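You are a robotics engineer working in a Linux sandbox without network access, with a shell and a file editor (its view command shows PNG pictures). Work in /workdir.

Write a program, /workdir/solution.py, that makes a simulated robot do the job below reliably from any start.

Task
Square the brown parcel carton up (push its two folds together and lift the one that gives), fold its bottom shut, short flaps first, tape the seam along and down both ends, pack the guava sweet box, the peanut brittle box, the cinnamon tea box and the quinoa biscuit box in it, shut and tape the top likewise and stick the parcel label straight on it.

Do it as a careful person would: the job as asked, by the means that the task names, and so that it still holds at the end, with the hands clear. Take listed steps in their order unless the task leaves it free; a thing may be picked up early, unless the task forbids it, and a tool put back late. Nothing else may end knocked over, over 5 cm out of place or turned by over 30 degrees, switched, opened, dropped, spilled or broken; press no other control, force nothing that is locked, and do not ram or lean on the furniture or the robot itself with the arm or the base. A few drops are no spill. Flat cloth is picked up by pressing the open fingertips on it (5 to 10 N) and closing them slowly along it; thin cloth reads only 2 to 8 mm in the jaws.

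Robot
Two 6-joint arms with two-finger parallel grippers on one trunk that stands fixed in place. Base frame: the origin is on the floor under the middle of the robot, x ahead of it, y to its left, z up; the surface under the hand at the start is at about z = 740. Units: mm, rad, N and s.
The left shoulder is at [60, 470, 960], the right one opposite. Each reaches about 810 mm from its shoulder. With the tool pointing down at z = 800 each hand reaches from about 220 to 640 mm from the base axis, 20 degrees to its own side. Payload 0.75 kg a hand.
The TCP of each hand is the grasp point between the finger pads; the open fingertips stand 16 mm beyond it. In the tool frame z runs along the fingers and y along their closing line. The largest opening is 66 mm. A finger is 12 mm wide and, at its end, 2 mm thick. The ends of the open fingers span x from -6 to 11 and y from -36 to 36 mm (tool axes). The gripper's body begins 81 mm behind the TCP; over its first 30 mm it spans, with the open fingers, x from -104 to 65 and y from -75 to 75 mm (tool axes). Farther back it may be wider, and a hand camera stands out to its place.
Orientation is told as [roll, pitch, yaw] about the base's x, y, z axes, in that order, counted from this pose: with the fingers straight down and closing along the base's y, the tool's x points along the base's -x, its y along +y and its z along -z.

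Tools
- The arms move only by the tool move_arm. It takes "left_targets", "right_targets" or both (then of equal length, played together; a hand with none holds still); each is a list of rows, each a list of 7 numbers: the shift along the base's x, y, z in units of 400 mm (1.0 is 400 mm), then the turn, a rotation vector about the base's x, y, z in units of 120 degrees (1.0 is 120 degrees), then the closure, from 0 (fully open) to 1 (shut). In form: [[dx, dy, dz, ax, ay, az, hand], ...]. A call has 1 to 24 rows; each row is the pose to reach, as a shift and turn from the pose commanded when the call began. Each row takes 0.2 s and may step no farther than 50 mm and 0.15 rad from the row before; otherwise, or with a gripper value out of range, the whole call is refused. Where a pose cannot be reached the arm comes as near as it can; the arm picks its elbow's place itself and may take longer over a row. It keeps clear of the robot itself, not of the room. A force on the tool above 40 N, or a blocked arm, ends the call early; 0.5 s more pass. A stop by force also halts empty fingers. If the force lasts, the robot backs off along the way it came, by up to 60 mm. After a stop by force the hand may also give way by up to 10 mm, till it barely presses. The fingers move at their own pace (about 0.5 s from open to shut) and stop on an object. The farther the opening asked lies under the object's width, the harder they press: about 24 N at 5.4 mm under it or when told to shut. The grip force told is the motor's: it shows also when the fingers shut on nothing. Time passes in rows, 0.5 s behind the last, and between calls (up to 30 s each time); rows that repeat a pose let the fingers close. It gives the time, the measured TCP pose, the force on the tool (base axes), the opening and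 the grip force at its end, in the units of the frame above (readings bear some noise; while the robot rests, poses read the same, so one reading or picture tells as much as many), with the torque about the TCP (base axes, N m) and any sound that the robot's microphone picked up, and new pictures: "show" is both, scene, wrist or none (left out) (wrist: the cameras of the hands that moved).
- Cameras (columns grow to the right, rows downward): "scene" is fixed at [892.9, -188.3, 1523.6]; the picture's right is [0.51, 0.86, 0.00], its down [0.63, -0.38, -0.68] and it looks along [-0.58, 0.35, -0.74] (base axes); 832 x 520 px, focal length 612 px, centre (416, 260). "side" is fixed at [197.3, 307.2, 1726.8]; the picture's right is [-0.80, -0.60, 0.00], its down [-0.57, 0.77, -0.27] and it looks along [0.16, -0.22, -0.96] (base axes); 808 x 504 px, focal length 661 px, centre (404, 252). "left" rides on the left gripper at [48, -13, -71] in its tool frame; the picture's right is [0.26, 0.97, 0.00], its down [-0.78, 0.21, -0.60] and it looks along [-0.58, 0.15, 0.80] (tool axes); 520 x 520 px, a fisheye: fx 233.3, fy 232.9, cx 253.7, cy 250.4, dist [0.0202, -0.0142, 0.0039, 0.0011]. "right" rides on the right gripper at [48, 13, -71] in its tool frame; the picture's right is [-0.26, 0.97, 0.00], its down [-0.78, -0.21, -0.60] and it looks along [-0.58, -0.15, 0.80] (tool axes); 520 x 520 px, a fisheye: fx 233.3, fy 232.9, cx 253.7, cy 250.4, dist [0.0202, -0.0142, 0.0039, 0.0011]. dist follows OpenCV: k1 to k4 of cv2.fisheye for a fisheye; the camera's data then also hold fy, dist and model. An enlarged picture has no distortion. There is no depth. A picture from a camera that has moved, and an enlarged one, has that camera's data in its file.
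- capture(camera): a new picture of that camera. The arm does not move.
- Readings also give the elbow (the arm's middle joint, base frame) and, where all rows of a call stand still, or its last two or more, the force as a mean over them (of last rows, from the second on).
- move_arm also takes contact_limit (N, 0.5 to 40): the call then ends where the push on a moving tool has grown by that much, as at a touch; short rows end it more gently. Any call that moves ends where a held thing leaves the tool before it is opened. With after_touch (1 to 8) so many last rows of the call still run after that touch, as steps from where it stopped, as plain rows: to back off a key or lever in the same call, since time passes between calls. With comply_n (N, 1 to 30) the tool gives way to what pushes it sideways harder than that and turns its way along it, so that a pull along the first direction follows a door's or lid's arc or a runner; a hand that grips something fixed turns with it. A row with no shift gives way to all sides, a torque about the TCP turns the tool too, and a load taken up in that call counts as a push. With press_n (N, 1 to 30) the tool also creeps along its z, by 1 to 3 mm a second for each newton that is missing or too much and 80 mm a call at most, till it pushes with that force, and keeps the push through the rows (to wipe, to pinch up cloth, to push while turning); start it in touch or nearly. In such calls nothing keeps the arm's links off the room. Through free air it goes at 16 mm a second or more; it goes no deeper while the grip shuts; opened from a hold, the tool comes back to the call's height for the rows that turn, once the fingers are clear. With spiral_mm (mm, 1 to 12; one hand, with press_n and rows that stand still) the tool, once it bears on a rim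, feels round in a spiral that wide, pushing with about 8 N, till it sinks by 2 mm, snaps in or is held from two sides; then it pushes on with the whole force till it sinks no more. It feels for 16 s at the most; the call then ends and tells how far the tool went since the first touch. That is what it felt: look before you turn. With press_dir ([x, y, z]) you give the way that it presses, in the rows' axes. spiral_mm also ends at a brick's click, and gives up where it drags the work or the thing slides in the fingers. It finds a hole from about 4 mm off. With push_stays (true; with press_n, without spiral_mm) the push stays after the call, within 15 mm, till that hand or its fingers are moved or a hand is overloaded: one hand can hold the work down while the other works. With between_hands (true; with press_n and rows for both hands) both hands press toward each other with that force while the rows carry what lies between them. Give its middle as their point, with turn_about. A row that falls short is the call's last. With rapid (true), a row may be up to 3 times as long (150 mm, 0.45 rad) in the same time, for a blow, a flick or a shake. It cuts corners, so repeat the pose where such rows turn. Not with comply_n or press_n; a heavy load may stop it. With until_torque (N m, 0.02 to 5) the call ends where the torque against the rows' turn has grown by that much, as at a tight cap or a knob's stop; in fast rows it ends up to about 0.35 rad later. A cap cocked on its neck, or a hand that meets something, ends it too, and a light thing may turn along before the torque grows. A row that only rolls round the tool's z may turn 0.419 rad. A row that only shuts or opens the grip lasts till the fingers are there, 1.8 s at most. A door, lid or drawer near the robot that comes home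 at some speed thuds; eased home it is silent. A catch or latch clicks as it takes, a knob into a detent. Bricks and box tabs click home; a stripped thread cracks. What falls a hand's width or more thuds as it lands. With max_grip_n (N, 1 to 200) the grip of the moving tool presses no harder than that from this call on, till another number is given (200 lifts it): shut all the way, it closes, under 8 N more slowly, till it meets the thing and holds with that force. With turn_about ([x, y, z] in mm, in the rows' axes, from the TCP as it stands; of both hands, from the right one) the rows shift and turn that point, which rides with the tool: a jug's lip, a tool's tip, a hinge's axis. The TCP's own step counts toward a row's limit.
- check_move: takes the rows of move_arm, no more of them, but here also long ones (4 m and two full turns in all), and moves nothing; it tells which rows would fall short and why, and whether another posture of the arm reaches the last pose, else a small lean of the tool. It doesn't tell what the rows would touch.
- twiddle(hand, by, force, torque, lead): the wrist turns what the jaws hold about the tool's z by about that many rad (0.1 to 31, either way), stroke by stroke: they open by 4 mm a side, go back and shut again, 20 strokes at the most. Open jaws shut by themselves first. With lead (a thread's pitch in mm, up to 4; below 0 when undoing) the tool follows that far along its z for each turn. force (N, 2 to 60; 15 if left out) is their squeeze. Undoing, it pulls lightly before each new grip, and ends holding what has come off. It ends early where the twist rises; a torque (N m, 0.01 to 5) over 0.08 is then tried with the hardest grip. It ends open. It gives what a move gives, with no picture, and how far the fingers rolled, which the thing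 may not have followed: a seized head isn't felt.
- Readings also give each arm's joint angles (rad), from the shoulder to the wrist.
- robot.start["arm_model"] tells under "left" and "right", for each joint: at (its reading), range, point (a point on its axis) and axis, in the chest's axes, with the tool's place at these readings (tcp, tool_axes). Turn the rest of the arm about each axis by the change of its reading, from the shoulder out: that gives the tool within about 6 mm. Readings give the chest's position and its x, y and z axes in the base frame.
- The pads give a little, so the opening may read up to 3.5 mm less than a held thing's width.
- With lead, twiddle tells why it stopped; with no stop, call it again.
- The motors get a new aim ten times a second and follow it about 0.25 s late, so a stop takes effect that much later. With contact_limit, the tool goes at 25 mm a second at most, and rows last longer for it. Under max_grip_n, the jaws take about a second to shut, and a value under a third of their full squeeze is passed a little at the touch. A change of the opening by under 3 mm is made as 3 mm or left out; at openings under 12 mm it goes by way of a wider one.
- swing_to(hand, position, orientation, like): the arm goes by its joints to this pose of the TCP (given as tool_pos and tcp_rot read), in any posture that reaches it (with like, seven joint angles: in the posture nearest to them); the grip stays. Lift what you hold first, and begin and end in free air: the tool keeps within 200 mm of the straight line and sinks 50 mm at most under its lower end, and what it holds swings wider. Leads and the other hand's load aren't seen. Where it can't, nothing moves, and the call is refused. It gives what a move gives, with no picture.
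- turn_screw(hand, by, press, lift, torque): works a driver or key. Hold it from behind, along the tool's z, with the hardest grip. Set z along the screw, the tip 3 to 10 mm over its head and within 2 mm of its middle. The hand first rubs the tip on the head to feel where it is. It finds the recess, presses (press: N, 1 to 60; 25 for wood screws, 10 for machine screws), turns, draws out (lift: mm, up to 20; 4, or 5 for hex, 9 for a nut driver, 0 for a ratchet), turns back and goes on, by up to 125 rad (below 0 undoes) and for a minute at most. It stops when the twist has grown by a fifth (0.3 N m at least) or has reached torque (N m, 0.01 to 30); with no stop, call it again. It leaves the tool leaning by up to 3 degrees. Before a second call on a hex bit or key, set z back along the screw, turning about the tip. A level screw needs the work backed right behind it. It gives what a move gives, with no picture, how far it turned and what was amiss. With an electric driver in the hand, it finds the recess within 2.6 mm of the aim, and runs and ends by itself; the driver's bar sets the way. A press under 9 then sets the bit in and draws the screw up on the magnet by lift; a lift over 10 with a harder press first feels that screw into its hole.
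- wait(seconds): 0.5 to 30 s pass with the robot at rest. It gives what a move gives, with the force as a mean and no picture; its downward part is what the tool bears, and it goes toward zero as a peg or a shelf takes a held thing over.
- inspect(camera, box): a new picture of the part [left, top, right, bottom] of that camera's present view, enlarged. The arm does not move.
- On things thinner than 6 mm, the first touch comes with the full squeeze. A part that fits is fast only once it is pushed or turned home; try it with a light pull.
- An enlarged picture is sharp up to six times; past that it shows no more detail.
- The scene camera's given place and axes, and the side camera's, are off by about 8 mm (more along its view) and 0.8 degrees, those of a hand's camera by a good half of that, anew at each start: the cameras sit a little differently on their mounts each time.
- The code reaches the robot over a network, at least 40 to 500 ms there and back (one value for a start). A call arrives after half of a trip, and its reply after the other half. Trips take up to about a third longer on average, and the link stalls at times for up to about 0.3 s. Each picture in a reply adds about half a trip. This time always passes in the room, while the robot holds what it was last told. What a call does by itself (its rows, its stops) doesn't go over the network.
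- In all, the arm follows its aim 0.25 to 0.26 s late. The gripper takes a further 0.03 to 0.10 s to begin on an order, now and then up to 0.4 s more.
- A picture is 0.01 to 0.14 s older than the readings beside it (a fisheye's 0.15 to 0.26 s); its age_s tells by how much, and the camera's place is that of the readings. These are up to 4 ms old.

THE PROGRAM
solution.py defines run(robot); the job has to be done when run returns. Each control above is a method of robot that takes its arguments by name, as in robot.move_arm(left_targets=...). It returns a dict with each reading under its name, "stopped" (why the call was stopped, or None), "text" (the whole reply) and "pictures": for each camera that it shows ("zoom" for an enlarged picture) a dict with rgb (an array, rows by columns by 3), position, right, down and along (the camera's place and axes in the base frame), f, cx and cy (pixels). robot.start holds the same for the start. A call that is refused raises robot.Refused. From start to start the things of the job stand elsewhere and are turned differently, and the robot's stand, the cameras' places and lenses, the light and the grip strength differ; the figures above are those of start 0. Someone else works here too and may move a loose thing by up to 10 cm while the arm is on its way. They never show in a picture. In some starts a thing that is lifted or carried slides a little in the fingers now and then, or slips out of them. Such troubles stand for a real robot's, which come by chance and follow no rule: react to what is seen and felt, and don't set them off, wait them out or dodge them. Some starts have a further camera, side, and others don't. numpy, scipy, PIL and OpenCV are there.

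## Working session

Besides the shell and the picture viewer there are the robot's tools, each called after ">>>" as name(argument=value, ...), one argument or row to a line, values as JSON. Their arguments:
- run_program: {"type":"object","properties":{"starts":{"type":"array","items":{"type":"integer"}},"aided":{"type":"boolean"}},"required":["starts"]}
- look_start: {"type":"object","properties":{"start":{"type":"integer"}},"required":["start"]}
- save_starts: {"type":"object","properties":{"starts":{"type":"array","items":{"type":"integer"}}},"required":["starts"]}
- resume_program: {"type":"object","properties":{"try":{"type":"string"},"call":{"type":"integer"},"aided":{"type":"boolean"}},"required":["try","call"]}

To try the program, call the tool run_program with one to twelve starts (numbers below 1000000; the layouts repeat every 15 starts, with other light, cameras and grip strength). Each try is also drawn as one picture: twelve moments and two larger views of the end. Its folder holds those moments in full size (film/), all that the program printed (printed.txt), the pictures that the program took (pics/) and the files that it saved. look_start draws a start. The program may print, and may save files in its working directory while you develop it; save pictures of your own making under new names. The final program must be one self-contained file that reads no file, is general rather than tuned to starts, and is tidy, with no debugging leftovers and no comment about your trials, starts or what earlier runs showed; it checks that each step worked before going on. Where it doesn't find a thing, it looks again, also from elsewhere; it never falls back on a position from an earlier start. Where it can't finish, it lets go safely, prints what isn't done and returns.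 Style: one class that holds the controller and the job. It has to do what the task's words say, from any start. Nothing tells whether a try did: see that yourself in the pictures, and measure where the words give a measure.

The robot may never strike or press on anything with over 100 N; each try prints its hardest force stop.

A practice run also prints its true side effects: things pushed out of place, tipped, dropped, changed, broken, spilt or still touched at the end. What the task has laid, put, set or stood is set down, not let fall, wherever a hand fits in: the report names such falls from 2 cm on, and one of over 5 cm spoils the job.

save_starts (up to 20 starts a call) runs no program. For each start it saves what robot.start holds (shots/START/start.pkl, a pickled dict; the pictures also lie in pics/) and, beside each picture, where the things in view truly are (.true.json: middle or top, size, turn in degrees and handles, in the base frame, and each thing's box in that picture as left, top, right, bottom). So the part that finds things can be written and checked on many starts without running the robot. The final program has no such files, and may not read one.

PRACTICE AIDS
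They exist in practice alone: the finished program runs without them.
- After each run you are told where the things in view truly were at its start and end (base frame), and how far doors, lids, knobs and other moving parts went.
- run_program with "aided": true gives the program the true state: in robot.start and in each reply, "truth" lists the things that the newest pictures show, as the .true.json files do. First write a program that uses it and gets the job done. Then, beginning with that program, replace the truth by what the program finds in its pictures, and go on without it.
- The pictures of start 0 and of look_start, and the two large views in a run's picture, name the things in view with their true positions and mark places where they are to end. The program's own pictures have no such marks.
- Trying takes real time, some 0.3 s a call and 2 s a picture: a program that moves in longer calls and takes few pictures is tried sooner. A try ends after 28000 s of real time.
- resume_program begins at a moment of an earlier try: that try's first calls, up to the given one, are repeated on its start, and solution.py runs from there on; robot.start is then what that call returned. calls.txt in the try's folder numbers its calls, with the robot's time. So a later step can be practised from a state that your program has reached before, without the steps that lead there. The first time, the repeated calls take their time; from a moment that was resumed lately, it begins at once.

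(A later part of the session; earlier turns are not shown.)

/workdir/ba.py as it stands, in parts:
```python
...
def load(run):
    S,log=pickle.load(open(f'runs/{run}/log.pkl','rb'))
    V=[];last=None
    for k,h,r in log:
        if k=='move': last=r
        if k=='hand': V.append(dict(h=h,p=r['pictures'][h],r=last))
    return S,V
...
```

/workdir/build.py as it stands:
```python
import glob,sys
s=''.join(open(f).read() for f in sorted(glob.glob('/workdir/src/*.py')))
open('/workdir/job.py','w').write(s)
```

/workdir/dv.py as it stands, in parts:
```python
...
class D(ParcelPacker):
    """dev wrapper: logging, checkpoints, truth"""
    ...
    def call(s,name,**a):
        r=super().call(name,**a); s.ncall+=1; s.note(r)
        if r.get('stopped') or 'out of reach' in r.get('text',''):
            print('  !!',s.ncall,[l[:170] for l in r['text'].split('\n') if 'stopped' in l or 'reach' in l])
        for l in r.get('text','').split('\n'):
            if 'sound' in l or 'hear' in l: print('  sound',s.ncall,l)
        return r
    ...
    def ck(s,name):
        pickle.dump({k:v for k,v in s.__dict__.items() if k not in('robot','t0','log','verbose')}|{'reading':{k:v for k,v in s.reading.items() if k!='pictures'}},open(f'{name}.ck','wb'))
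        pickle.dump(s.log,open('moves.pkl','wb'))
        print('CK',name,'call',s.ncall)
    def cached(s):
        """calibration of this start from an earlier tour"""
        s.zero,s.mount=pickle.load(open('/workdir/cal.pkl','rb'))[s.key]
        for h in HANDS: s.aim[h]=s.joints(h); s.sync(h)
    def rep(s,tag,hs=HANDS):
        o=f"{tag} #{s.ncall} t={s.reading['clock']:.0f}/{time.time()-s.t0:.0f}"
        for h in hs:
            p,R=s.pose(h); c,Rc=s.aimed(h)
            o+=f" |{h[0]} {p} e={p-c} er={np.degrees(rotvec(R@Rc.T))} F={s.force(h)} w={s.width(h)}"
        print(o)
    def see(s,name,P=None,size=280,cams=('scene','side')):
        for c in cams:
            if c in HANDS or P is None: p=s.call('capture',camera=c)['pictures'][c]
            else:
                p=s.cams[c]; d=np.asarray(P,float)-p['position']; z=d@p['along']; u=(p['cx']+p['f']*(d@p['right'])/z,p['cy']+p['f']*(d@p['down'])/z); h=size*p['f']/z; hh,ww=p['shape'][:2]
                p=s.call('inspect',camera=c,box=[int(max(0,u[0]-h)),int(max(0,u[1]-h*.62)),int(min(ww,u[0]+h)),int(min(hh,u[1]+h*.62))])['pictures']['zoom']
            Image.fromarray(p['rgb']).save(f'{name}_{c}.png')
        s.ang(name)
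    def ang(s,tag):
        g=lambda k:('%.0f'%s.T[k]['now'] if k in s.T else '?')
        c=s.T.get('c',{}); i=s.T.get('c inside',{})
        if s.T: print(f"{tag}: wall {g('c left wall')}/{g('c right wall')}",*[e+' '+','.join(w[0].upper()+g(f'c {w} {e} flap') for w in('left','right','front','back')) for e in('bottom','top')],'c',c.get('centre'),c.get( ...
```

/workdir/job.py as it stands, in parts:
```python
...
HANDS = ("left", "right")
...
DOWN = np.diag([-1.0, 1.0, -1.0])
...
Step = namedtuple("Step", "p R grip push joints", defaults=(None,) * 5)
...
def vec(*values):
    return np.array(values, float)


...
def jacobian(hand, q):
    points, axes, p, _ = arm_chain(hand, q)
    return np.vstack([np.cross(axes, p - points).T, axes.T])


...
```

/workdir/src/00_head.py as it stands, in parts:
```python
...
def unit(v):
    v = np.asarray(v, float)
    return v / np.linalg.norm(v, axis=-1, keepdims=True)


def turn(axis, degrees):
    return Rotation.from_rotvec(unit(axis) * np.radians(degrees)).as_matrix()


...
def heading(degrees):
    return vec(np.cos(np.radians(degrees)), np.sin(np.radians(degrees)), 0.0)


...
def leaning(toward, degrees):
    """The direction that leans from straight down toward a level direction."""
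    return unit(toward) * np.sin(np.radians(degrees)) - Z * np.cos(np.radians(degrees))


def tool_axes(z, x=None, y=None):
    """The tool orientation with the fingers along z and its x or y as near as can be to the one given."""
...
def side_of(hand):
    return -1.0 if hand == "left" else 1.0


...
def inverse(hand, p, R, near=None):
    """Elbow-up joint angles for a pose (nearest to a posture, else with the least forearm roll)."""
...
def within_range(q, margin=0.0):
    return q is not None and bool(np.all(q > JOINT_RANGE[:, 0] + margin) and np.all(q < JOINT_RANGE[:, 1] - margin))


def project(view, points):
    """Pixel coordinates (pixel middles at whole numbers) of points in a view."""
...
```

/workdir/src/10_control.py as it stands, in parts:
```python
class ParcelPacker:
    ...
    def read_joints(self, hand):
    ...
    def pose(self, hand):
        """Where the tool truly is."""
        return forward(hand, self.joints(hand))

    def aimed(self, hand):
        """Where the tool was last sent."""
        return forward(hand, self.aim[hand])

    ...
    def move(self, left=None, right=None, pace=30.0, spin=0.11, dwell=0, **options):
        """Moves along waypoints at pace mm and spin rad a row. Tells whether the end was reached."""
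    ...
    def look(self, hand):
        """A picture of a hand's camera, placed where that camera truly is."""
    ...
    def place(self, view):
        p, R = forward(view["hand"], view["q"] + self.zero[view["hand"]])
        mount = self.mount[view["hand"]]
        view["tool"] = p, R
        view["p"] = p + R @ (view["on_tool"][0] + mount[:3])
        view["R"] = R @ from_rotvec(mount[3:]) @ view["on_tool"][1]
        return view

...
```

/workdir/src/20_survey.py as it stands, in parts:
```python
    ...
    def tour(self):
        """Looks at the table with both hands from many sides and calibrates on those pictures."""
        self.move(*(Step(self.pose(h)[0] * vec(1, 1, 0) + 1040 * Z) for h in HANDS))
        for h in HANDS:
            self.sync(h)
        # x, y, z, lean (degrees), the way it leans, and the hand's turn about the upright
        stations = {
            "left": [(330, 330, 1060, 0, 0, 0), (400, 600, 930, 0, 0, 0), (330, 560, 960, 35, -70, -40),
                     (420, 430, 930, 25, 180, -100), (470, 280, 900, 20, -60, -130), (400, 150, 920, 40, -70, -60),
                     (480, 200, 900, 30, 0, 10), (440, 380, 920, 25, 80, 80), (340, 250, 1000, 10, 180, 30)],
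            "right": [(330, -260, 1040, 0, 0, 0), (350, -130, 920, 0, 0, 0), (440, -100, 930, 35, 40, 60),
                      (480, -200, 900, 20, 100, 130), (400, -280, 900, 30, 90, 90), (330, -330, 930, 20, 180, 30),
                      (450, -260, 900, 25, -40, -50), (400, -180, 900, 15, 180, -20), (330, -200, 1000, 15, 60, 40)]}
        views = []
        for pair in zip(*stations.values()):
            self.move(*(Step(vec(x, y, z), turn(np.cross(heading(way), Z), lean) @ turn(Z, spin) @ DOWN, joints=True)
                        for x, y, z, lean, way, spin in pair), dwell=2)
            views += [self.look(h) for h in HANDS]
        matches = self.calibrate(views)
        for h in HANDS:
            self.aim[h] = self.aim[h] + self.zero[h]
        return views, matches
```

```bash
cd /workdir; python3 - <<'E'
import re
s=open('src/20_survey.py').read()
s=s.replace('''        self.move(*(Step(self.pose(h)[0] * vec(1, 1, 0) + 1040 * Z) for h in HANDS))
''','''        self.move(*(Step(vec(330, -300 * side_of(h), 1040), DOWN, joints=True) for h in HANDS))
''')
open('src/20_survey.py','w').write(s)
E
python3 build.py
cat > solution.py <<'E'
import sys; sys.path.insert(0,'/workdir')
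from dv import *
def zoom(d,name,c,P,size):
    p=d.cams[c]; v=np.asarray(P,float)-p['position']; z=v@p['along']; u=(p['cx']+p['f']*(v@p['right'])/z,p['cy']+p['f']*(v@p['down'])/z); h=size*p['f']/z; hh,ww=p['shape'][:2]
    p=d.call('inspect',camera=c,box=[int(max(0,u[0]-h)),int(max(0,u[1]-h*.62)),int(min(ww,u[0]+h)),int(min(hh,u[1]+h*.62))])['pictures']['zoom']
    Image.fromarray(p['rgb']).save(f'{name}.png'); pickle.dump((p,{h:d.pose(h) for h in HANDS}),open(f'{name}.pkl','wb'))
def run(robot):
    d=D(robot); d.cached()
    d.move(*(Step(vec(330, -300 * side_of(h), 1040), DOWN, joints=True) for h in HANDS))
    g=vec(*d.T['red tape gun']['centre'])
    zoom(d,'gun_scene','scene',g,170)
    cam=vec(*d.cams['scene']['position'])
    P=vec(480,250,1000); v=unit(P-cam); z=unit(np.cross(v,Z)); z=z*np.sign(-z[1]); z=unit(z-1.5*Z); z=unit(z-v*(z@v))
    d.move(left=Step(P,tool_axes(z,x=v),grip=0.5,joints=True),dwell=4); zoom(d,'fx','scene',P-45*z,115)
    d.move(left=Step(P,tool_axes(z,y=v) if within_range(inverse('left',P,tool_axes(z,y=v))) else tool_axes(z,y=-v),joints=True),dwell=4); zoom(d,'fy','scene',P-45*z,115)
    views=[]
    for k,(off,lean,way,spin) in enumerate([((30,0,110),0,0,0),((110,0,90),0,0,0),((100,-70,70),30,90,90),((100,80,60),30,-90,-90),((120,0,70),15,180,180-30),((-40,-70,60),35,90,90),((-40,80,60),35,-90,-90),((170,-40,50),30,130,130),((-80,0,80),20,0,0)]):
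        try: d.move(left=Step(g+vec(*off),turn(np.cross(heading(way), Z), lean) @ turn(Z, spin) @ DOWN,grip=0,joints=True),dwell=3)
        except Trouble as e: print(k,e); continue
        w=d.look('left'); views.append(w); Image.fromarray(w['rgb']).save(f'g{k}.png')
        u=project(w,g+vec(90,0,0) if off[0]>0 else g-40*X)
        p=d.call('inspect',camera='left',box=[int(np.clip(u[0]-100,0,320)),int(np.clip(u[1]-100,0,320)),int(np.clip(u[0]+100,200,520)),int(np.clip(u[1]+100,200,520))])['pictures']['zoom']
        Image.fromarray(p['rgb']).save(f'gz{k}.png')
        d.move(left=Step(d.aimed('left')[0]+70*Z))
    pickle.dump((views,d.T),open('gun.pkl','wb'))
E
cat mont.py
```

```text
import sys
from PIL import Image, ImageDraw
def mont(out, files, cols=2, w=None):
    ims=[Image.open(f).convert('RGB') for f in files]
    if w: ims=[i.resize((w,int(i.height*w/i.width)),Image.LANCZOS) for i in ims]
    cw=max(i.width for i in ims); ch=max(i.height for i in ims)
    rows=(len(ims)+cols-1)//cols
    W=Image.new('RGB',(cw*cols,ch*rows))
    d=ImageDraw.Draw(W)
    for j,im in enumerate(ims):
        W.paste(im,((j%cols)*cw,(j//cols)*ch))
        d.text(((j%cols)*cw+3,(j//cols)*ch+3),files[j].split('/')[-1],fill=(255,255,0))
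    W.save(out)
if __name__=='__main__':
    mont(sys.argv[1], sys.argv[4:], int(sys.argv[2]), int(sys.argv[3]) or None)
```

>>> run_program(
  starts=[0],
  aided=true,
)

```text
start 0: the program ran to its end; ended at 93 s after 43 calls; force stops 0; side effects: none; picture: runs/012_start0/film.png
truly, at the start (base frame, mm): guava sweet box middle [348.0, -59.0, 768.0], turned -92.0 degrees; brown parcel carton inside top [374.0, 258.0, 818.0], turned -56.0 degrees; peanut brittle box middle [344.0, -171.0, 766.0], turned -92.0 degrees; cinnamon tea box middle [434.0, -62.0, 769.0], turned -92.0 degrees; quinoa biscuit box middle [430.0, -174.0, 767.0], turned -92.0 degrees; parcel label middle [548.0, -21.0, 815.0], turned -96.0 degrees; brown parcel carton left top flap middle [462.0, 359.0, 748.0], turned to 0.0 degrees (shut 90.0, open 0.0); brown parcel carton left wall middle [391.0, 312.0, 748.0], turned to 2.0 degrees (shut 90.0, open 0.0); brown parcel carton front top flap middle [485.0, 332.0, 742.0], turned to 0.0 degrees (shut 90.0, open 0.0); goods board middle [389.0, -116.0, 744.0], turned -92.0 degrees; brown parcel carton left bottom flap middle [321.0, 265.0, 748.0], turned to 0.0 degrees (shut 90.0, open 0.0); brown parcel carton front bottom flap middle [337.0, 234.0, 742.0], turned to 0.0 degrees (shut 90.0, open 0.0); brown parcel carton back top flap middle [568.0, 207.0, 751.0], turned to 0.0 degrees (shut 90.0, open 0.0); brown parcel carton back wall middle [494.0, 158.0, 751.0], turned to 178.0 degrees (shut 90.0, open 0.0); red tape gun middle [452.0, 592.0, 769.0], turned -2.0 degrees; brown parcel carton back bottom flap middle [420.0, 109.0, 751.0], turned to 0.0 degrees (shut 90.0, open 0.0)
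truly, at the end (base frame, mm): brown parcel carton middle [411.0, 283.0, 742.0], turned -56.0 degrees; guava sweet box middle [348.0, -59.0, 768.0], turned -92.0 degrees; brown parcel carton inside top [374.0, 258.0, 818.0], turned -56.0 degrees; peanut brittle box middle [344.0, -171.0, 766.0], turned -92.0 degrees; cinnamon tea box middle [434.0, -62.0, 769.0], turned -92.0 degrees; quinoa biscuit box middle [430.0, -174.0, 767.0], turned -92.0 degrees; parcel label middle [548.0, -21.0, 815.0], turned -96.0 degrees; red tape gun middle [452.0, 592.0, 769.0], turned -2.0 degrees; brown parcel carton left top flap middle [462.0, 359.0, 748.0], turned to 0.0 degrees (shut 90.0, open 0.0); brown parcel carton left wall middle [391.0, 312.0, 748.0], turned to 2.0 degrees (shut 90.0, open 0.0); brown parcel carton front top flap middle [485.0, 332.0, 742.0], turned to 0.0 degrees (shut 90.0, open 0.0); goods board middle [389.0, -116.0, 744.0], turned -92.0 degrees; brown parcel carton left bottom flap middle [321.0, 265.0, 748.0], turned to 0.0 degrees (shut 90.0, open 0.0); brown parcel carton front bottom flap middle [337.0, 234.0, 742.0], turned to 0.0 degrees (shut 90.0, open 0.0)
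truly, parts that move: brown parcel carton left top flap turns from 90 (shut) to 0 (open) degrees: 0 at the start, 0 to 0 on the way, 0 at the end; brown parcel carton left wall turns from 90 (shut) to 0 (open) degrees: 2 at the start, 2 to 2 on the way, 2 at the end; brown parcel carton front top flap turns from 90 (shut) to 0 (open) degrees: 0 at the start, 0 to 0 on the way, 0 at the end; brown parcel carton left bottom flap turns from 90 (shut) to 0 (open) degrees: 0 at the start, 0 to 0 on the way, 0 at the end; brown parcel carton front bottom flap turns from 90 (shut) to 0 (open) degrees: 0 at the start, 0 to 0 on the way, 0 at the end; brown parcel carton back top flap turns from 90 (shut) to 0 (open) degrees: 0 at the start, 0 to 0 on the way, 0 at the end; brown parcel carton back wall turns from 90 (shut) to 0 (open) degrees: 178 at the start, 178 to 178 on the way, 178 at the end; brown parcel carton back bottom flap turns from 90 (shut) to 0 (open) degrees: 0 at the start, 0 to 0 on the way, 0 at the end
7 the left hand cannot reach [622. 552. 819.]
```

```bash
cd /workdir; R=runs/012_start0; python3 mont.py v/a.png 2 800 $R/fx.png $R/fy.png; python3 mont.py v/b.png 4 450 $R/gz[0-8].png
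```

```text
(no output)
```

View /workdir/v/a.png

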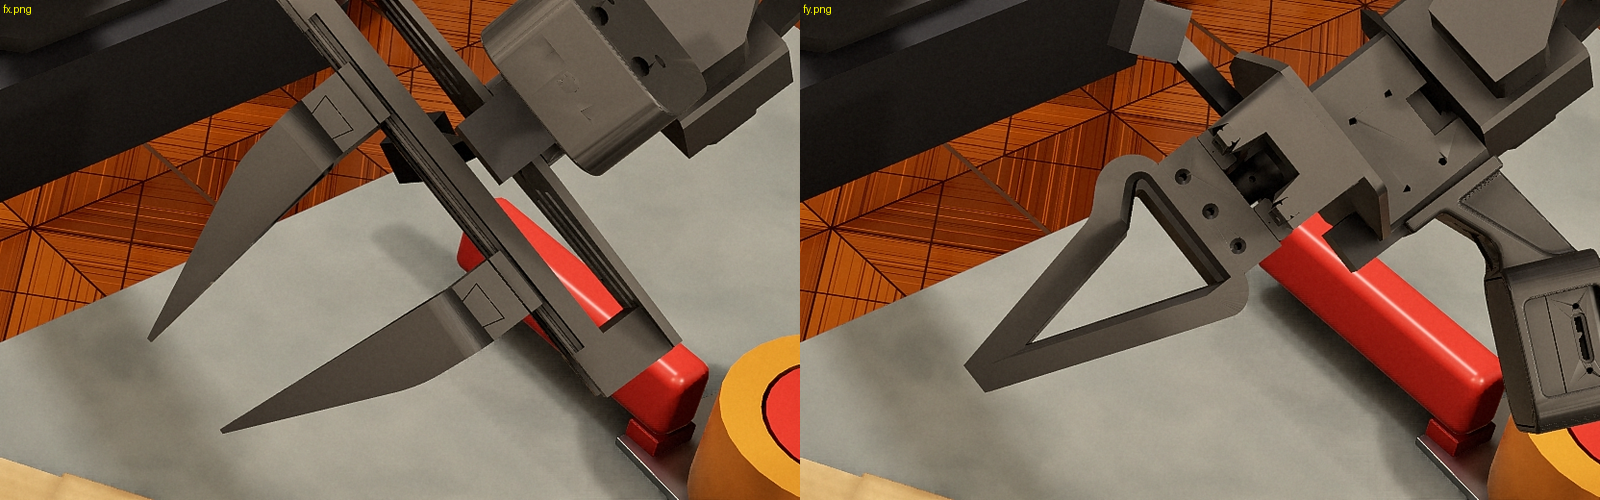

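View /workdir/v/b.png

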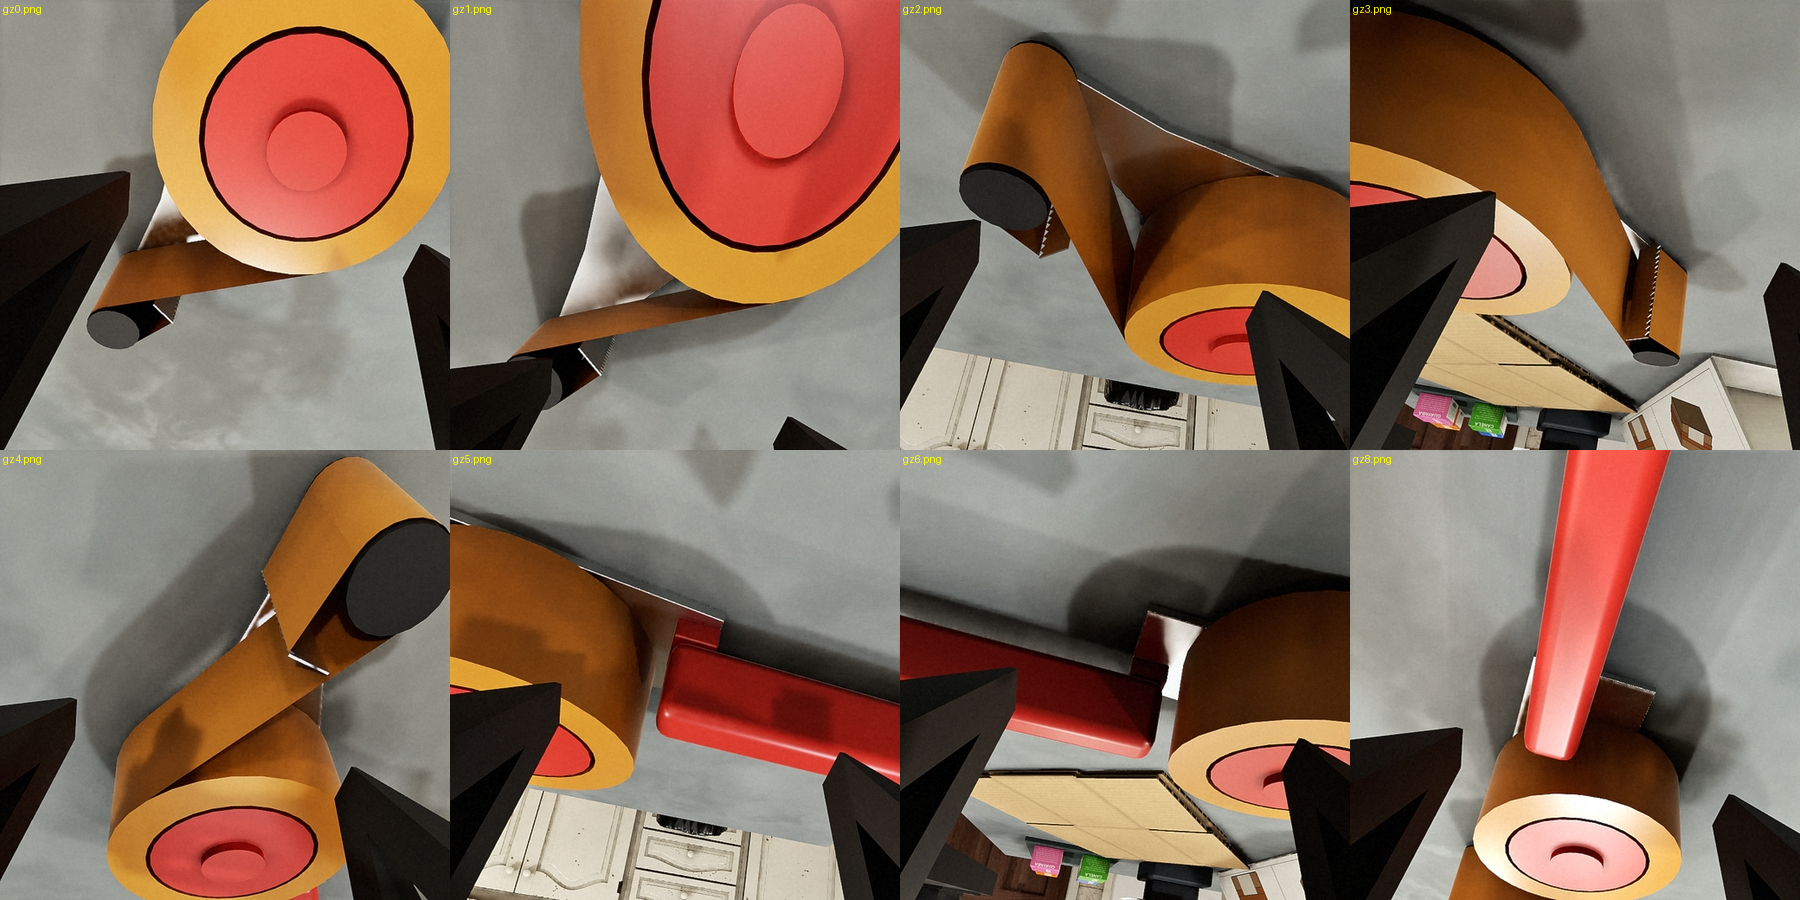

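View /workdir/runs/012_start0/gun_scene.png

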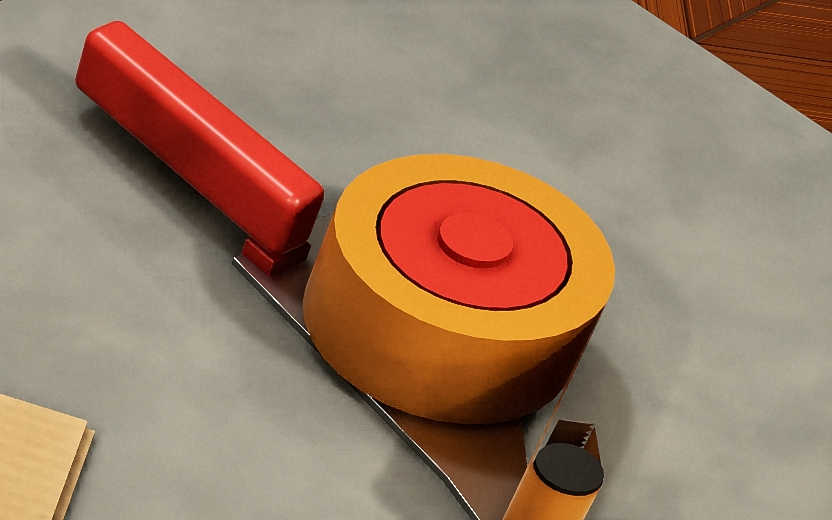

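```bash
cd /workdir; cat > rect.py <<'E'
from job import *
from PIL import Image, ImageDraw
def rect(view,O,u,v,ur,vr,s=3.0,grid=20):
    """picture of the plane through O spanned by u (right) and v (up)"""
    a=np.arange(ur[0],ur[1],1/s); b=np.arange(vr[1],vr[0],-1/s)
    P=O+a[None,:,None]*u+b[:,None,None]*v
    px=project(view,P).astype(np.float32)
    im=cv2.remap(view['rgb'],px[...,0],px[...,1],cv2.INTER_CUBIC)
    im=Image.fromarray(im); d=ImageDraw.Draw(im)
    if grid:
        for x in np.arange(np.ceil(ur[0]/grid)*grid,ur[1],grid):
            for y in np.arange(np.ceil(vr[0]/grid)*grid,vr[1],grid):
                X_,Y_=(x-ur[0])*s,(vr[1]-y)*s; d.line([X_-2,Y_,X_+2,Y_],fill=(0,255,255)); d.line([X_,Y_-2,X_,Y_+2],fill=(0,255,255))
            d.text(((x-ur[0])*s-6,2),'%d'%x,fill=(0,255,255))
        for y in np.arange(np.ceil(vr[0]/grid)*grid,vr[1],grid): d.text((2,(vr[1]-y)*s-5),'%d'%y,fill=(0,255,255))
    return im
def pin(p):
    R=np.stack([p[k] for k in('right','down','along')],1)
    return dict(rgb=p['rgb'],p=np.array(p['position'],float),R=R,focal=vec(p['f'],p['f']),centre=vec(p['cx'],p['cy'])-.5,dist=None)
def stack(ims,out,cols=1):
    w=max(i.width for i in ims); h=max(i.height for i in ims); W=Image.new('RGB',(w*cols,h*((len(ims)+cols-1)//cols)))
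    for k,i in enumerate(ims): W.paste(i,((k%cols)*w,(k//cols)*h))
    W.save(out)
E
python3 - <<'E'
from rect import *
import pickle
views,T=pickle.load(open('runs/012_start0/gun.pkl','rb'))
g=T['red tape gun']; print(g)
c=vec(*g['centre']); u=heading(g['yaw']); v=np.cross(Z,u)
def O(z): return vec(c[0],c[1],z)
stack([rect(views[0],O(794),u,v,(-170,170),(-75,75),2.6),rect(views[4],O(794),u,v,(-170,170),(-75,75),2.6),rect(views[7],O(785),u,v,(-170,170),(-75,75),2.6),rect(views[0],O(785),u,v,(-170,170),(-75,75),2.6),rect(views[2],O(794),u,v,(-170,170),(-75,75),2.6),rect(views[3],O(794),u,v,(-170,170),(-75,75),2.6)],'v/a.png',2)
ims=[]
for n in ('fx','fy'):
    p,poses=pickle.load(open(f'runs/012_start0/{n}.pkl','rb')); P,R=poses['left']
    ims.append(rect(pin(p),P,R[:,2],R[:,1 if n=='fx' else 0],(-130,40),(-80,80),4,10))
stack(ims,'v/b.png',2)
E
```

```text
{'name': 'red tape gun', 'centre': [452.0, 592.0, 769.0], 'size': [307.0, 125.0, 58.0], 'yaw': -2.0, 'tilt': 0, 'foot_top_z': [740.0, 798.0], 'handles': [[358.0, 577.0, 769.0]]}
```

View /workdir/v/a.png

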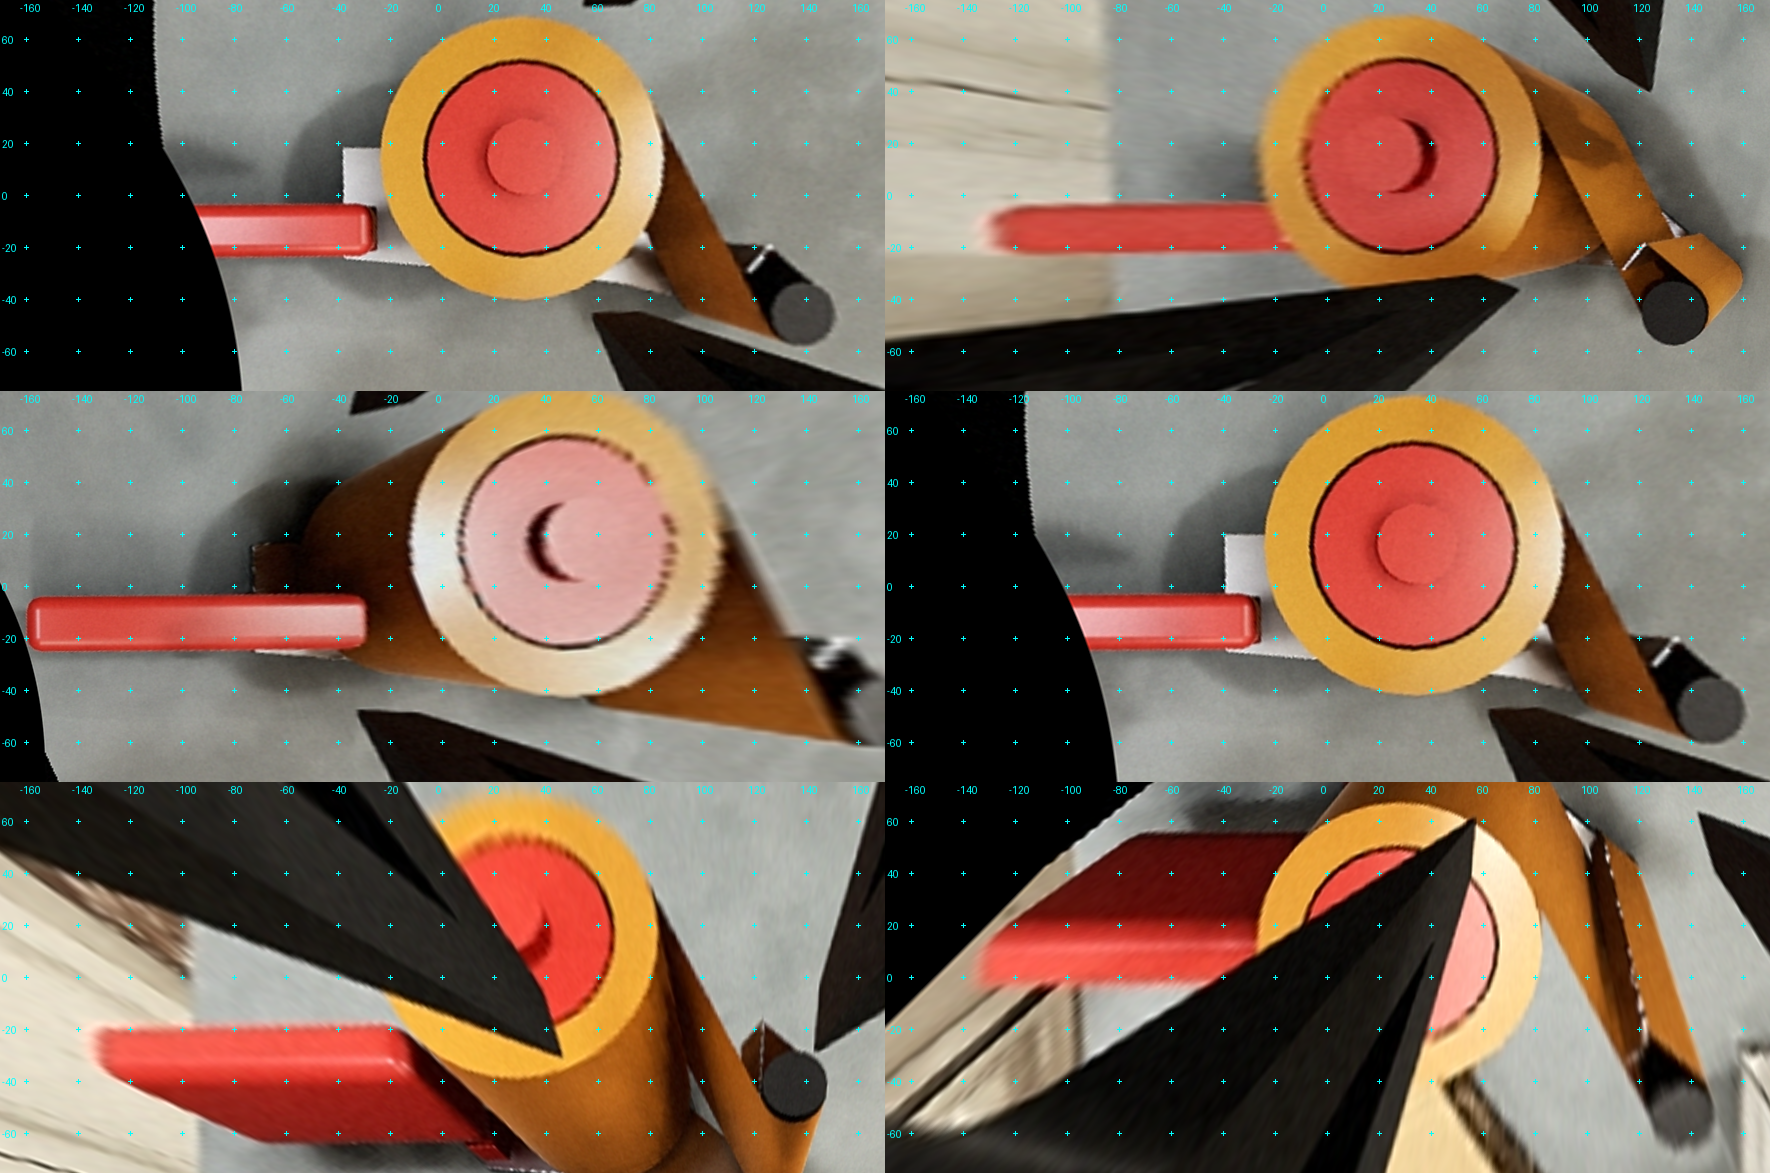

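View /workdir/v/b.png

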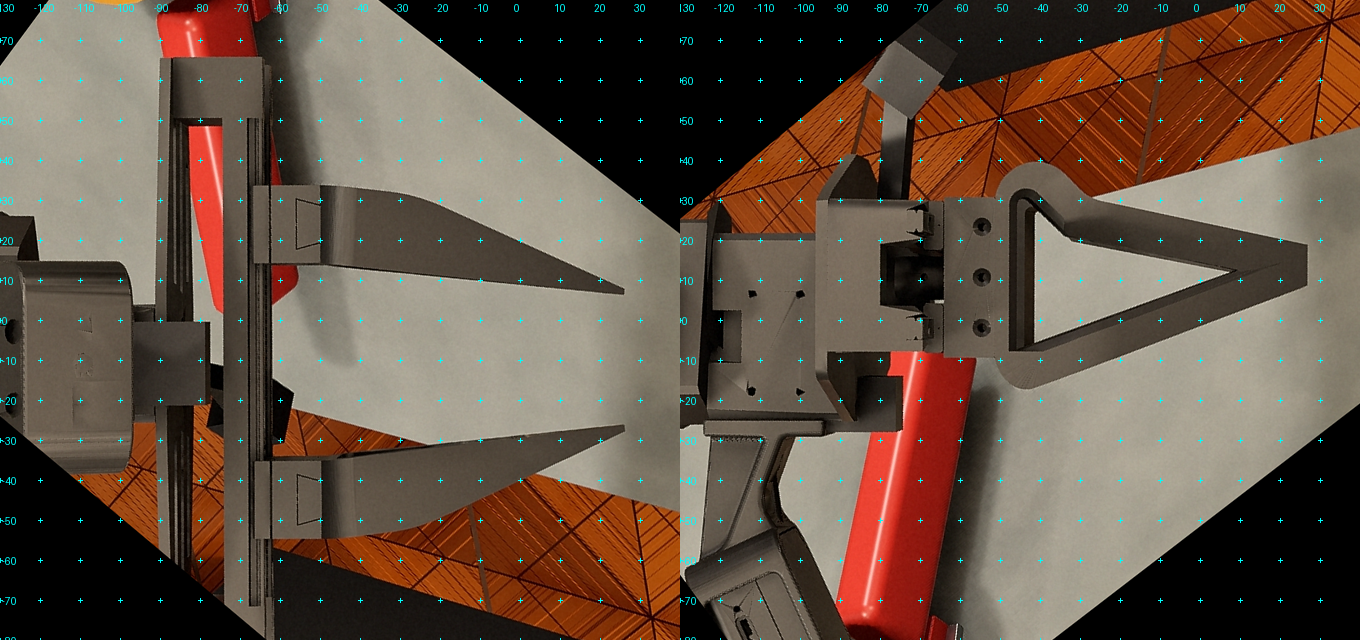

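```bash
cd /workdir
cat >> dv.py <<'E'
TIP=vec(3,0,16)
def at(p,R,point=TIP,**k): return Step(np.asarray(p,float)-R@point,R,**k)
def tipof(d,h,point=TIP):
    p,R=d.pose(h); return p+R@point
def zoomh(d,name,h,P,half=70):
    p,R=d.pose(h); 
    if not hasattr(d,'proto'): d.proto={}
    if h not in d.proto: d.proto[h]=d.look(h)
    w=d.place(dict(d.proto[h],q=d.read_joints(h))); u=project(w,P)
    a=np.clip(u-half,0,520-2*half).astype(int)
    p=d.call('inspect',camera=h,box=[int(a[0]),int(a[1]),int(a[0]+2*half),int(a[1]+2*half)])['pictures']['zoom']
    Image.fromarray(p['rgb']).save(f'{name}.png')
E
cat > solution.py <<'E'
import sys; sys.path.insert(0,'/workdir')
from dv import *
def run(robot):
    d=D(robot); d.cached()
    c=vec(*d.T['c']['centre']); e=heading(d.T['c']['yaw']); n=np.cross(Z,e)   # e: from A to C
    A=c-110*e; C=c+260*e; A[2]=743; C[2]=751
    RL=tool_axes(leaning(e,45),x=-n); RR=tool_axes(leaning(-e,28),x=-n)
    d.move(at(A-15*e+80*Z,RL,grip=1,joints=True),at(C+10*e+80*Z,RR,grip=1,joints=True))
    d.move(at(A-8*e+8*Z,RL),at(C+8*e+8*Z,RR),dwell=2)
    d.move(at(A-6*e,RL),at(C+6*e,RR),dwell=3,pace=5)
    def show(k):
        d.rep(k); print('   tips',tipof(d,'left')-A,tipof(d,'right')-C)
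        zoomh(d,k+'l','left',tipof(d,'left'),45); zoomh(d,k+'r','right',tipof(d,'right'),45); d.see(k,cams=['side'])
    show('a0')
    d.move(at(A-2*e,RL,push=3*e),at(C+2*e,RR,push=-3*e),dwell=3,pace=2); show('a1'); d.ck('touch')
    for i,(F,up) in enumerate([(6,2),(8,10),(12,10),(16,10),(20,10),(25,10),(30,10)]):
        u=unit(C+up*Z-A)
        ok=d.move(at(A-2*e,RL,push=F*u),at(C+2*e+up*Z,RR,push=-F*u),dwell=3,pace=3); show(f'b{i}')
        if not ok or d.T['c left wall']['now']>8: break
    d.ck('end')
E
```

```text
(no output)
```

>>> run_program(
  starts=[11],
  aided=true,
)

```text
start 11: the program ran to its end; ended at 33 s after 38 calls; force stops 0; side effects: parcel is still touched; parcel right is still touched; parcel back is still touched; picture: runs/013_start11/film.png
truly, at the start (base frame, mm): brown parcel carton middle [372.0, 294.0, 742.0], turned -88.0 degrees; guava sweet box middle [328.0, -54.0, 768.0], turned -89.0 degrees; brown parcel carton inside top [328.0, 292.0, 818.0], turned -88.0 degrees; peanut brittle box middle [331.0, -166.0, 766.0], turned -89.0 degrees; cinnamon tea box middle [414.0, -52.0, 769.0], turned -89.0 degrees; quinoa biscuit box middle [417.0, -164.0, 767.0], turned -89.0 degrees; parcel label middle [533.0, -31.0, 815.0], turned -110.0 degrees; brown parcel carton left top flap middle [456.0, 332.0, 748.0], turned to 0.0 degrees (shut 90.0, open 0.0); brown parcel carton left wall middle [371.0, 329.0, 748.0], turned to 2.0 degrees (shut 90.0, open 0.0); brown parcel carton front top flap middle [461.0, 297.0, 742.0], turned to 0.0 degrees (shut 90.0, open 0.0); goods board middle [373.0, -109.0, 744.0], turned -89.0 degrees; brown parcel carton left bottom flap middle [286.0, 326.0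, 748.0], turned to 0.0 degrees (shut 90.0, open 0.0); brown parcel carton back bottom flap middle [289.0, 141.0, 751.0], turned to 0.0 degrees (shut 90.0, open 0.0); brown parcel carton front bottom flap middle [283.0, 291.0, 742.0], turned to 0.0 degrees (shut 90.0, open 0.0); brown parcel carton back wall middle [378.0, 144.0, 751.0], turned to 178.0 degrees (shut 90.0, open 0.0); brown parcel carton back top flap middle [466.0, 147.0, 751.0], turned to 0.0 degrees (shut 90.0, open 0.0)
truly, at the end (base frame, mm): brown parcel carton middle [375.0, 296.0, 742.0], turned -87.0 degrees; guava sweet box middle [328.0, -54.0, 768.0], turned -89.0 degrees; brown parcel carton inside top [330.0, 293.0, 818.0], turned -87.0 degrees; peanut brittle box middle [331.0, -166.0, 766.0], turned -89.0 degrees; cinnamon tea box middle [414.0, -52.0, 769.0], turned -89.0 degrees; quinoa biscuit box middle [417.0, -164.0, 767.0], turned -89.0 degrees; parcel label middle [533.0, -31.0, 815.0], turned -110.0 degrees; brown parcel carton left wall middle [373.0, 332.0, 758.0], turned to 9.2 degrees (shut 90.0, open 0.0); brown parcel carton right wall middle [385.0, 112.0, 754.0], turned to 9.2 degrees (shut 90.0, open 0.0); brown parcel carton left top flap middle [457.0, 337.0, 758.0], turned to 0.0 degrees (shut 90.0, open 0.0); brown parcel carton back wall middle [383.0, 148.0, 770.0], turned to 170.8 degrees (shut 90.0, open 0.0); brown parcel carton left bottom flap middle [288.0, 327.0, 758.0], turned to 0.0 degrees (shut 90.0, open 0.0); brown parcel carton right bottom flap middle [300.0, 107.0, 754.0], turned to -0.0 degrees (shut 90.0, open 0.0); goods board middle [373.0, -109.0, 744.0], turned -89.0 degrees; brown parcel carton back top flap middle [471.0, 153.0, 770.0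], turned to 0.0 degrees (shut 90.0, open 0.0); brown parcel carton front top flap middle [463.0, 301.0, 742.0], turned to 0.0 degrees (shut 90.0, open 0.0)
truly, parts that move: brown parcel carton left top flap turns from 90 (shut) to 0 (open) degrees: 0 at the start, 0 to 0 on the way, 0 at the end; brown parcel carton left wall turns from 90 (shut) to 0 (open) degrees: 2 at the start, 2 to 9.2 on the way, 9.2 at the end; brown parcel carton front top flap turns from 90 (shut) to 0 (open) degrees: 0 at the start, 0 to 0 on the way, 0 at the end; brown parcel carton left bottom flap turns from 90 (shut) to 0 (open) degrees: 0 at the start, 0 to 0 on the way, 0 at the end; brown parcel carton back bottom flap turns from 90 (shut) to 0 (open) degrees: 0 at the start, 0 to 0 on the way, 0 at the end; brown parcel carton front bottom flap turns from 90 (shut) to 0 (open) degrees: 0 at the start, 0 to 0 on the way, 0 at the end; brown parcel carton back wall turns from 90 (shut) to 0 (open) degrees: 178 at the start, 170.8 to 178 on the way, 170.8 at the end; brown parcel carton back top flap turns from 90 (shut) to 0 (open) degrees: 0 at the start, 0 to 0 on the way, 0 at the end
m L0,R-0,F0,B0 top L0,R?,F0,B0 c [372.0, 294.0, 742.0] -88.0 0 in [328.0, 292.0, 818.0] -88.0
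a1 #11 t=12/16 |l [373.7 417.2 753.7] e=[ 3.  -0.2 -0.6] er=[ 0.1 -0.5 -0. ] F=[2.7 2.4 2.1] w=0.0 |r [381.5  26.8 763. ] e=[-2.9  2.  -2.1] er=[0.2 0.2 0.1] F=[-3.9 -6.2  2.1] w=0.0
   tips [ 3.   1.8 -0.7] [-2.9  0.  -2. ]
a1: wall 2/2 bottom L0,R-0,F0,B0 top L0,R?,F0,B0 c [372.0, 296.0, 742.0] -88.0 0 in [328.0, 294.0, 818.0] -88.0
CK touch call 14
b0 #15 t=15/23 |l [373.5 417.1 753.7] e=[ 2.8 -0.3 -0.6] er=[-0.  -0.5  0.1] F=[0.4 3.  1.5] w=0.0 |r [381.8  27.  765. ] e=[-2.6  2.2 -2.2] er=[-0.1  0.3  0.2] F=[-1.8 -3.9 -2.8] w=0.0
   tips [ 2.8  1.7 -0.6] [-2.6  0.2 -0.2]
b0: wall 2/2 bottom L0,R-0,F0,B0 top L0,R?,F0,B0 c [372.0, 295.0, 742.0] -88.0 0 in [328.0, 294.0, 819.0] -88.0
b1 #19 t=19/30 |l [373.3 417.2 753.7] e=[ 2.6 -0.2 -0.6] er=[-0.  -0.5  0.2] F=[2.1 4.8 0.2] w=0.0 |r [384.4  27.7 774. ] e=[-0.   2.9 -1.2] er=[ 0.4  0.3 -0.1] F=[ 2.9  0.1 -3.8] w=0.0
   tips [ 2.6  1.8 -0.6] [-0.   1.   8.9]
b1: wall 2/2 bottom L0,R-0,F0,B0 top L0,R?,F0,B0 c [373.0, 296.0, 745.0] -88.0 2 in [328.0, 296.0, 822.0] -88.0
b2 #23 t=22/37 |l [373.  417.2 753.6] e=[ 2.3 -0.2 -0.7] er=[-0.1 -0.3  0.4] F=[0.5 7.3 0.3] w=0.0 |r [385.8  28.  775.2] e=[1.4 3.2 0.1] er=[ 0.6  0.2 -0.3] F=[ 4.8 -2.1  0.4] w=0.0
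   tips [ 2.3  1.8 -0.7] [ 1.4  1.4 10.2]
b2: wall 2/2 bottom L0,R-0,F0,B0 top L0,R?,F0,B0 c [373.0, 296.0, 746.0] -87.0 2 in [329.0, 297.0, 822.0] -87.0
b3 #27 t=25/43 |l [372.8 417.  754. ] e=[ 2.1 -0.4 -0.3] er=[-0.3 -0.2  0.6] F=[-0.2  9.5 -0.4] w=0.0 |r [386.4  28.3 776.5] e=[2.  3.5 1.4] er=[ 0.7  0.2 -0.6] F=[ 4.  -6.3  0.9] w=0.0
   tips [ 2.2  1.5 -0.3] [ 2.1  1.7 11.5]
b3: wall 6/6 bottom L0,R-0,F0,B0 top L0,R?,F0,B0 c [374.0, 296.0, 743.0] -87.0 0 in [329.0, 294.0, 819.0] -87.0
b4 #31 t=28/50 |l [372.8 416.9 754.1] e=[ 2.1 -0.5 -0.2] er=[-0.4 -0.3  0.7] F=[ 2.  13.1 -1.5] w=0.0 |r [387.2  28.7 777.9] e=[2.8 3.9 2.8] er=[ 1.   0.1 -0.6] F=[ 2.  -9.5 -2.4] w=0.0
   tips [ 2.2  1.4 -0.1] [ 2.9  2.2 12.9]
b4: wall 8/8 bottom L0,R-0,F0,B0 top L0,R?,F0,B0 c [374.0, 296.0, 742.0] -87.0 0 in [329.0, 293.0, 818.0] -87.0
b5 #35 t=32/58 |l [372.7 416.9 755.3] e=[ 2.  -0.5  1. ] er=[-0.9 -0.3  1. ] F=[ 0.9 16.2 -0.3] w=0.0 |r [389.2  29.4 780.8] e=[4.8 4.6 5.6] er=[ 1.4  0.3 -1. ] F=[ -0.4 -16.3  -1.1] w=0.0
   tips [2.2 1.3 1.1] [ 5.   3.  15.8]
b5: wall 9/9 bottom L0,R-0,F0,B0 top L0,R?,F0,B0 c [375.0, 296.0, 742.0] -87.0 0 in [330.0, 293.0, 818.0] -87.0
CK end call 38
```

```bash
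cd /workdir; R=runs/013_start11; python3 mont.py v/a.png 4 400 $R/a0l.png $R/a0r.png $R/b1l.png $R/b1r.png $R/b3l.png $R/b3r.png $R/b5l.png $R/b5r.png
cat > fitK.py <<'E'
import pickle,sys,glob
from job import *
np.set_printoptions(precision=2,suppress=True,linewidth=220)
class F(ParcelPacker):
    def __init__(s): pass
rows=[]
for f in sys.argv[1:]:
  for L in pickle.load(open(f,'rb')):
    o=F(); o.reading=L['reading']
    for h in L['hands']:
        if not L['ok'] or not L['synced'][h]: continue
        q=o.read_joints(h); qc=inverse(h,*L['command'][h],q)
        if qc is None: continue
        w=np.r_[L['reading'][h+'_wrist_force'],1e3*np.array(L['reading'][h+'_wrist_torque'])]
        tau=-jacobian(h,q).T@w
        rows.append((qc-q,tau)); 
        if '-v' in sys.argv[0] or len(sys.argv)==2: print(L['n'],h[0],(qc-q)*1e3,tau/1e3,q)
D=np.array([r[0] for r in rows]); T=np.array([r[1] for r in rows])
for j in range(6):
    k=np.polyfit(D[:,j],T[:,j],1); print(j,k/1e3,np.std(T[:,j]-np.polyval(k,D[:,j]))/1e3,np.ptp(T[:,j])/1e3)
E
python3 fitK.py $R/moves.pkl
```

```text
3 l [-4.18 -5.09  5.07  8.7  -0.7  -4.82] [ 0.16  0.7   0.77 -0.28 -0.13  0.01] [-0.32  0.34  2.21  0.87  1.07 -0.96]
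3 r [-0.37 -5.52  0.22  5.77 -8.77 -5.07] [-0.04  1.73  1.32 -0.17  0.32  0.02] [0.88 0.72 1.31 0.43 0.77 0.58]
4 l [  1.18  -4.83 -11.61   4.91   1.16  -9.04] [-0.53  0.06 -1.41  0.4  -0.91  0.05] [-0.3   0.57  2.2   1.    0.93 -1.15]
4 r [  3.28  -3.12 -11.75  -2.43   0.82   5.04] [-0.44  1.72  0.14 -0.04 -0.52  0.05] [0.88 0.85 1.32 0.51 0.63 0.47]
5 l [  4.17  -1.25  -9.83  11.3   -2.82 -12.29] [-0.04  0.85 -2.48  0.73 -1.59 -0.07] [-0.3   0.59  2.19  1.02  0.92 -1.17]
5 r [-2.76 -6.9  -8.83  5.29 -3.5  -5.11] [-0.58  1.31 -0.45 -0.08 -0.78 -0.02] [0.89 0.87 1.3  0.51 0.63 0.47]
11 l [ 5.42 -7.94  1.71  0.87  1.11  2.26] [ 0.84  1.26  1.5  -0.38  0.16  0.03] [-0.28  0.59  2.2   1.04  0.92 -1.19]
11 r [  3.56  -5.21 -21.98  -3.8    8.34   6.16] [ 0.11 -0.08 -1.7   0.29 -0.96  0.05] [0.9  0.88 1.29 0.51 0.63 0.48]
15 l [12.51 -8.07  1.73  1.6   4.52  4.54] [0.96 0.74 0.68 0.05 0.4  0.01] [-0.28  0.59  2.2   1.05  0.92 -1.19]
15 r [ 10.64 -31.47 -15.37   9.67  -3.7    0.14] [ 0.39 -2.38 -2.23  0.42 -0.68  0.04] [0.9  0.88 1.28 0.5  0.64 0.49]
19 l [17.3  -7.43  0.92  2.38  8.33  5.51] [ 1.5   0.69  1.37 -0.03  0.68  0.04] [-0.28  0.59  2.2   1.05  0.92 -1.19]
19 r [ 19.07 -43.59  -9.9    6.01  -2.7    5.68] [ 1.47 -1.79 -0.5   0.34  0.43 -0.01] [0.89 0.86 1.28 0.5  0.65 0.5 ]
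23 l [26.27 -7.28  1.44  5.63 13.74  3.21] [2.31 0.69 1.16 0.25 1.12 0.03] [-0.28  0.59  2.2   1.05  0.92 -1.19]
23 r [ 29.71 -43.51 -13.56  13.48  -3.4    5.52] [2.96 0.42 0.52 0.68 0.57 0.15] [0.89 0.86 1.28 0.5  0.65 0.5 ]
27 l [35.83 -7.1   2.52  8.33 15.86  2.67] [2.89 0.52 1.15 0.55 1.5  0.1 ] [-0.29  0.59  2.2   1.05  0.92 -1.19]
27 r [ 39.05 -42.81 -17.69  23.59  -5.78   0.26] [ 3.98 -0.09 -0.69  0.85 -0.03  0.03] [0.89 0.86 1.28 0.5  0.65 0.5 ]
31 l [45.04 -6.72  2.61  8.67 21.08  7.39] [4.08 0.79 2.32 0.43 2.16 0.1 ] [-0.29  0.59  2.2   1.06  0.92 -1.19]
31 r [ 49.24 -42.36 -21.72  29.58  -7.92   4.41] [ 4.01 -2.69 -2.98  1.31 -0.75  0.14] [0.89 0.86 1.28 0.51 0.65 0.5 ]
35 l [59.29 -5.4   3.07  9.61 21.18 10.56] [4.99 1.11 2.36 0.67 2.43 0.09] [-0.29  0.59  2.21  1.06  0.93 -1.2 ]
35 r [ 64.42 -42.91 -20.98  34.67 -16.79   2.96] [ 5.09 -3.02 -4.68  1.76 -1.56  0.18] [0.89 0.86 1.27 0.51 0.65 0.5 ]
0 [88.13 -0.14] 0.36368825165623714 5.669438793201382
1 [65.9   1.21] 0.8899224851133178 4.75061510896572
2 [169.59   1.03] 0.9772156392342923 7.04163030728435
3 [46.2  -0.04] 0.2644741141092205 2.1396122409679266
4 [86.73 -0.08] 0.6825691369979238 4.019112484878772
5 [5.57 0.04] 0.049995706595538474 0.2516681716586333
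```

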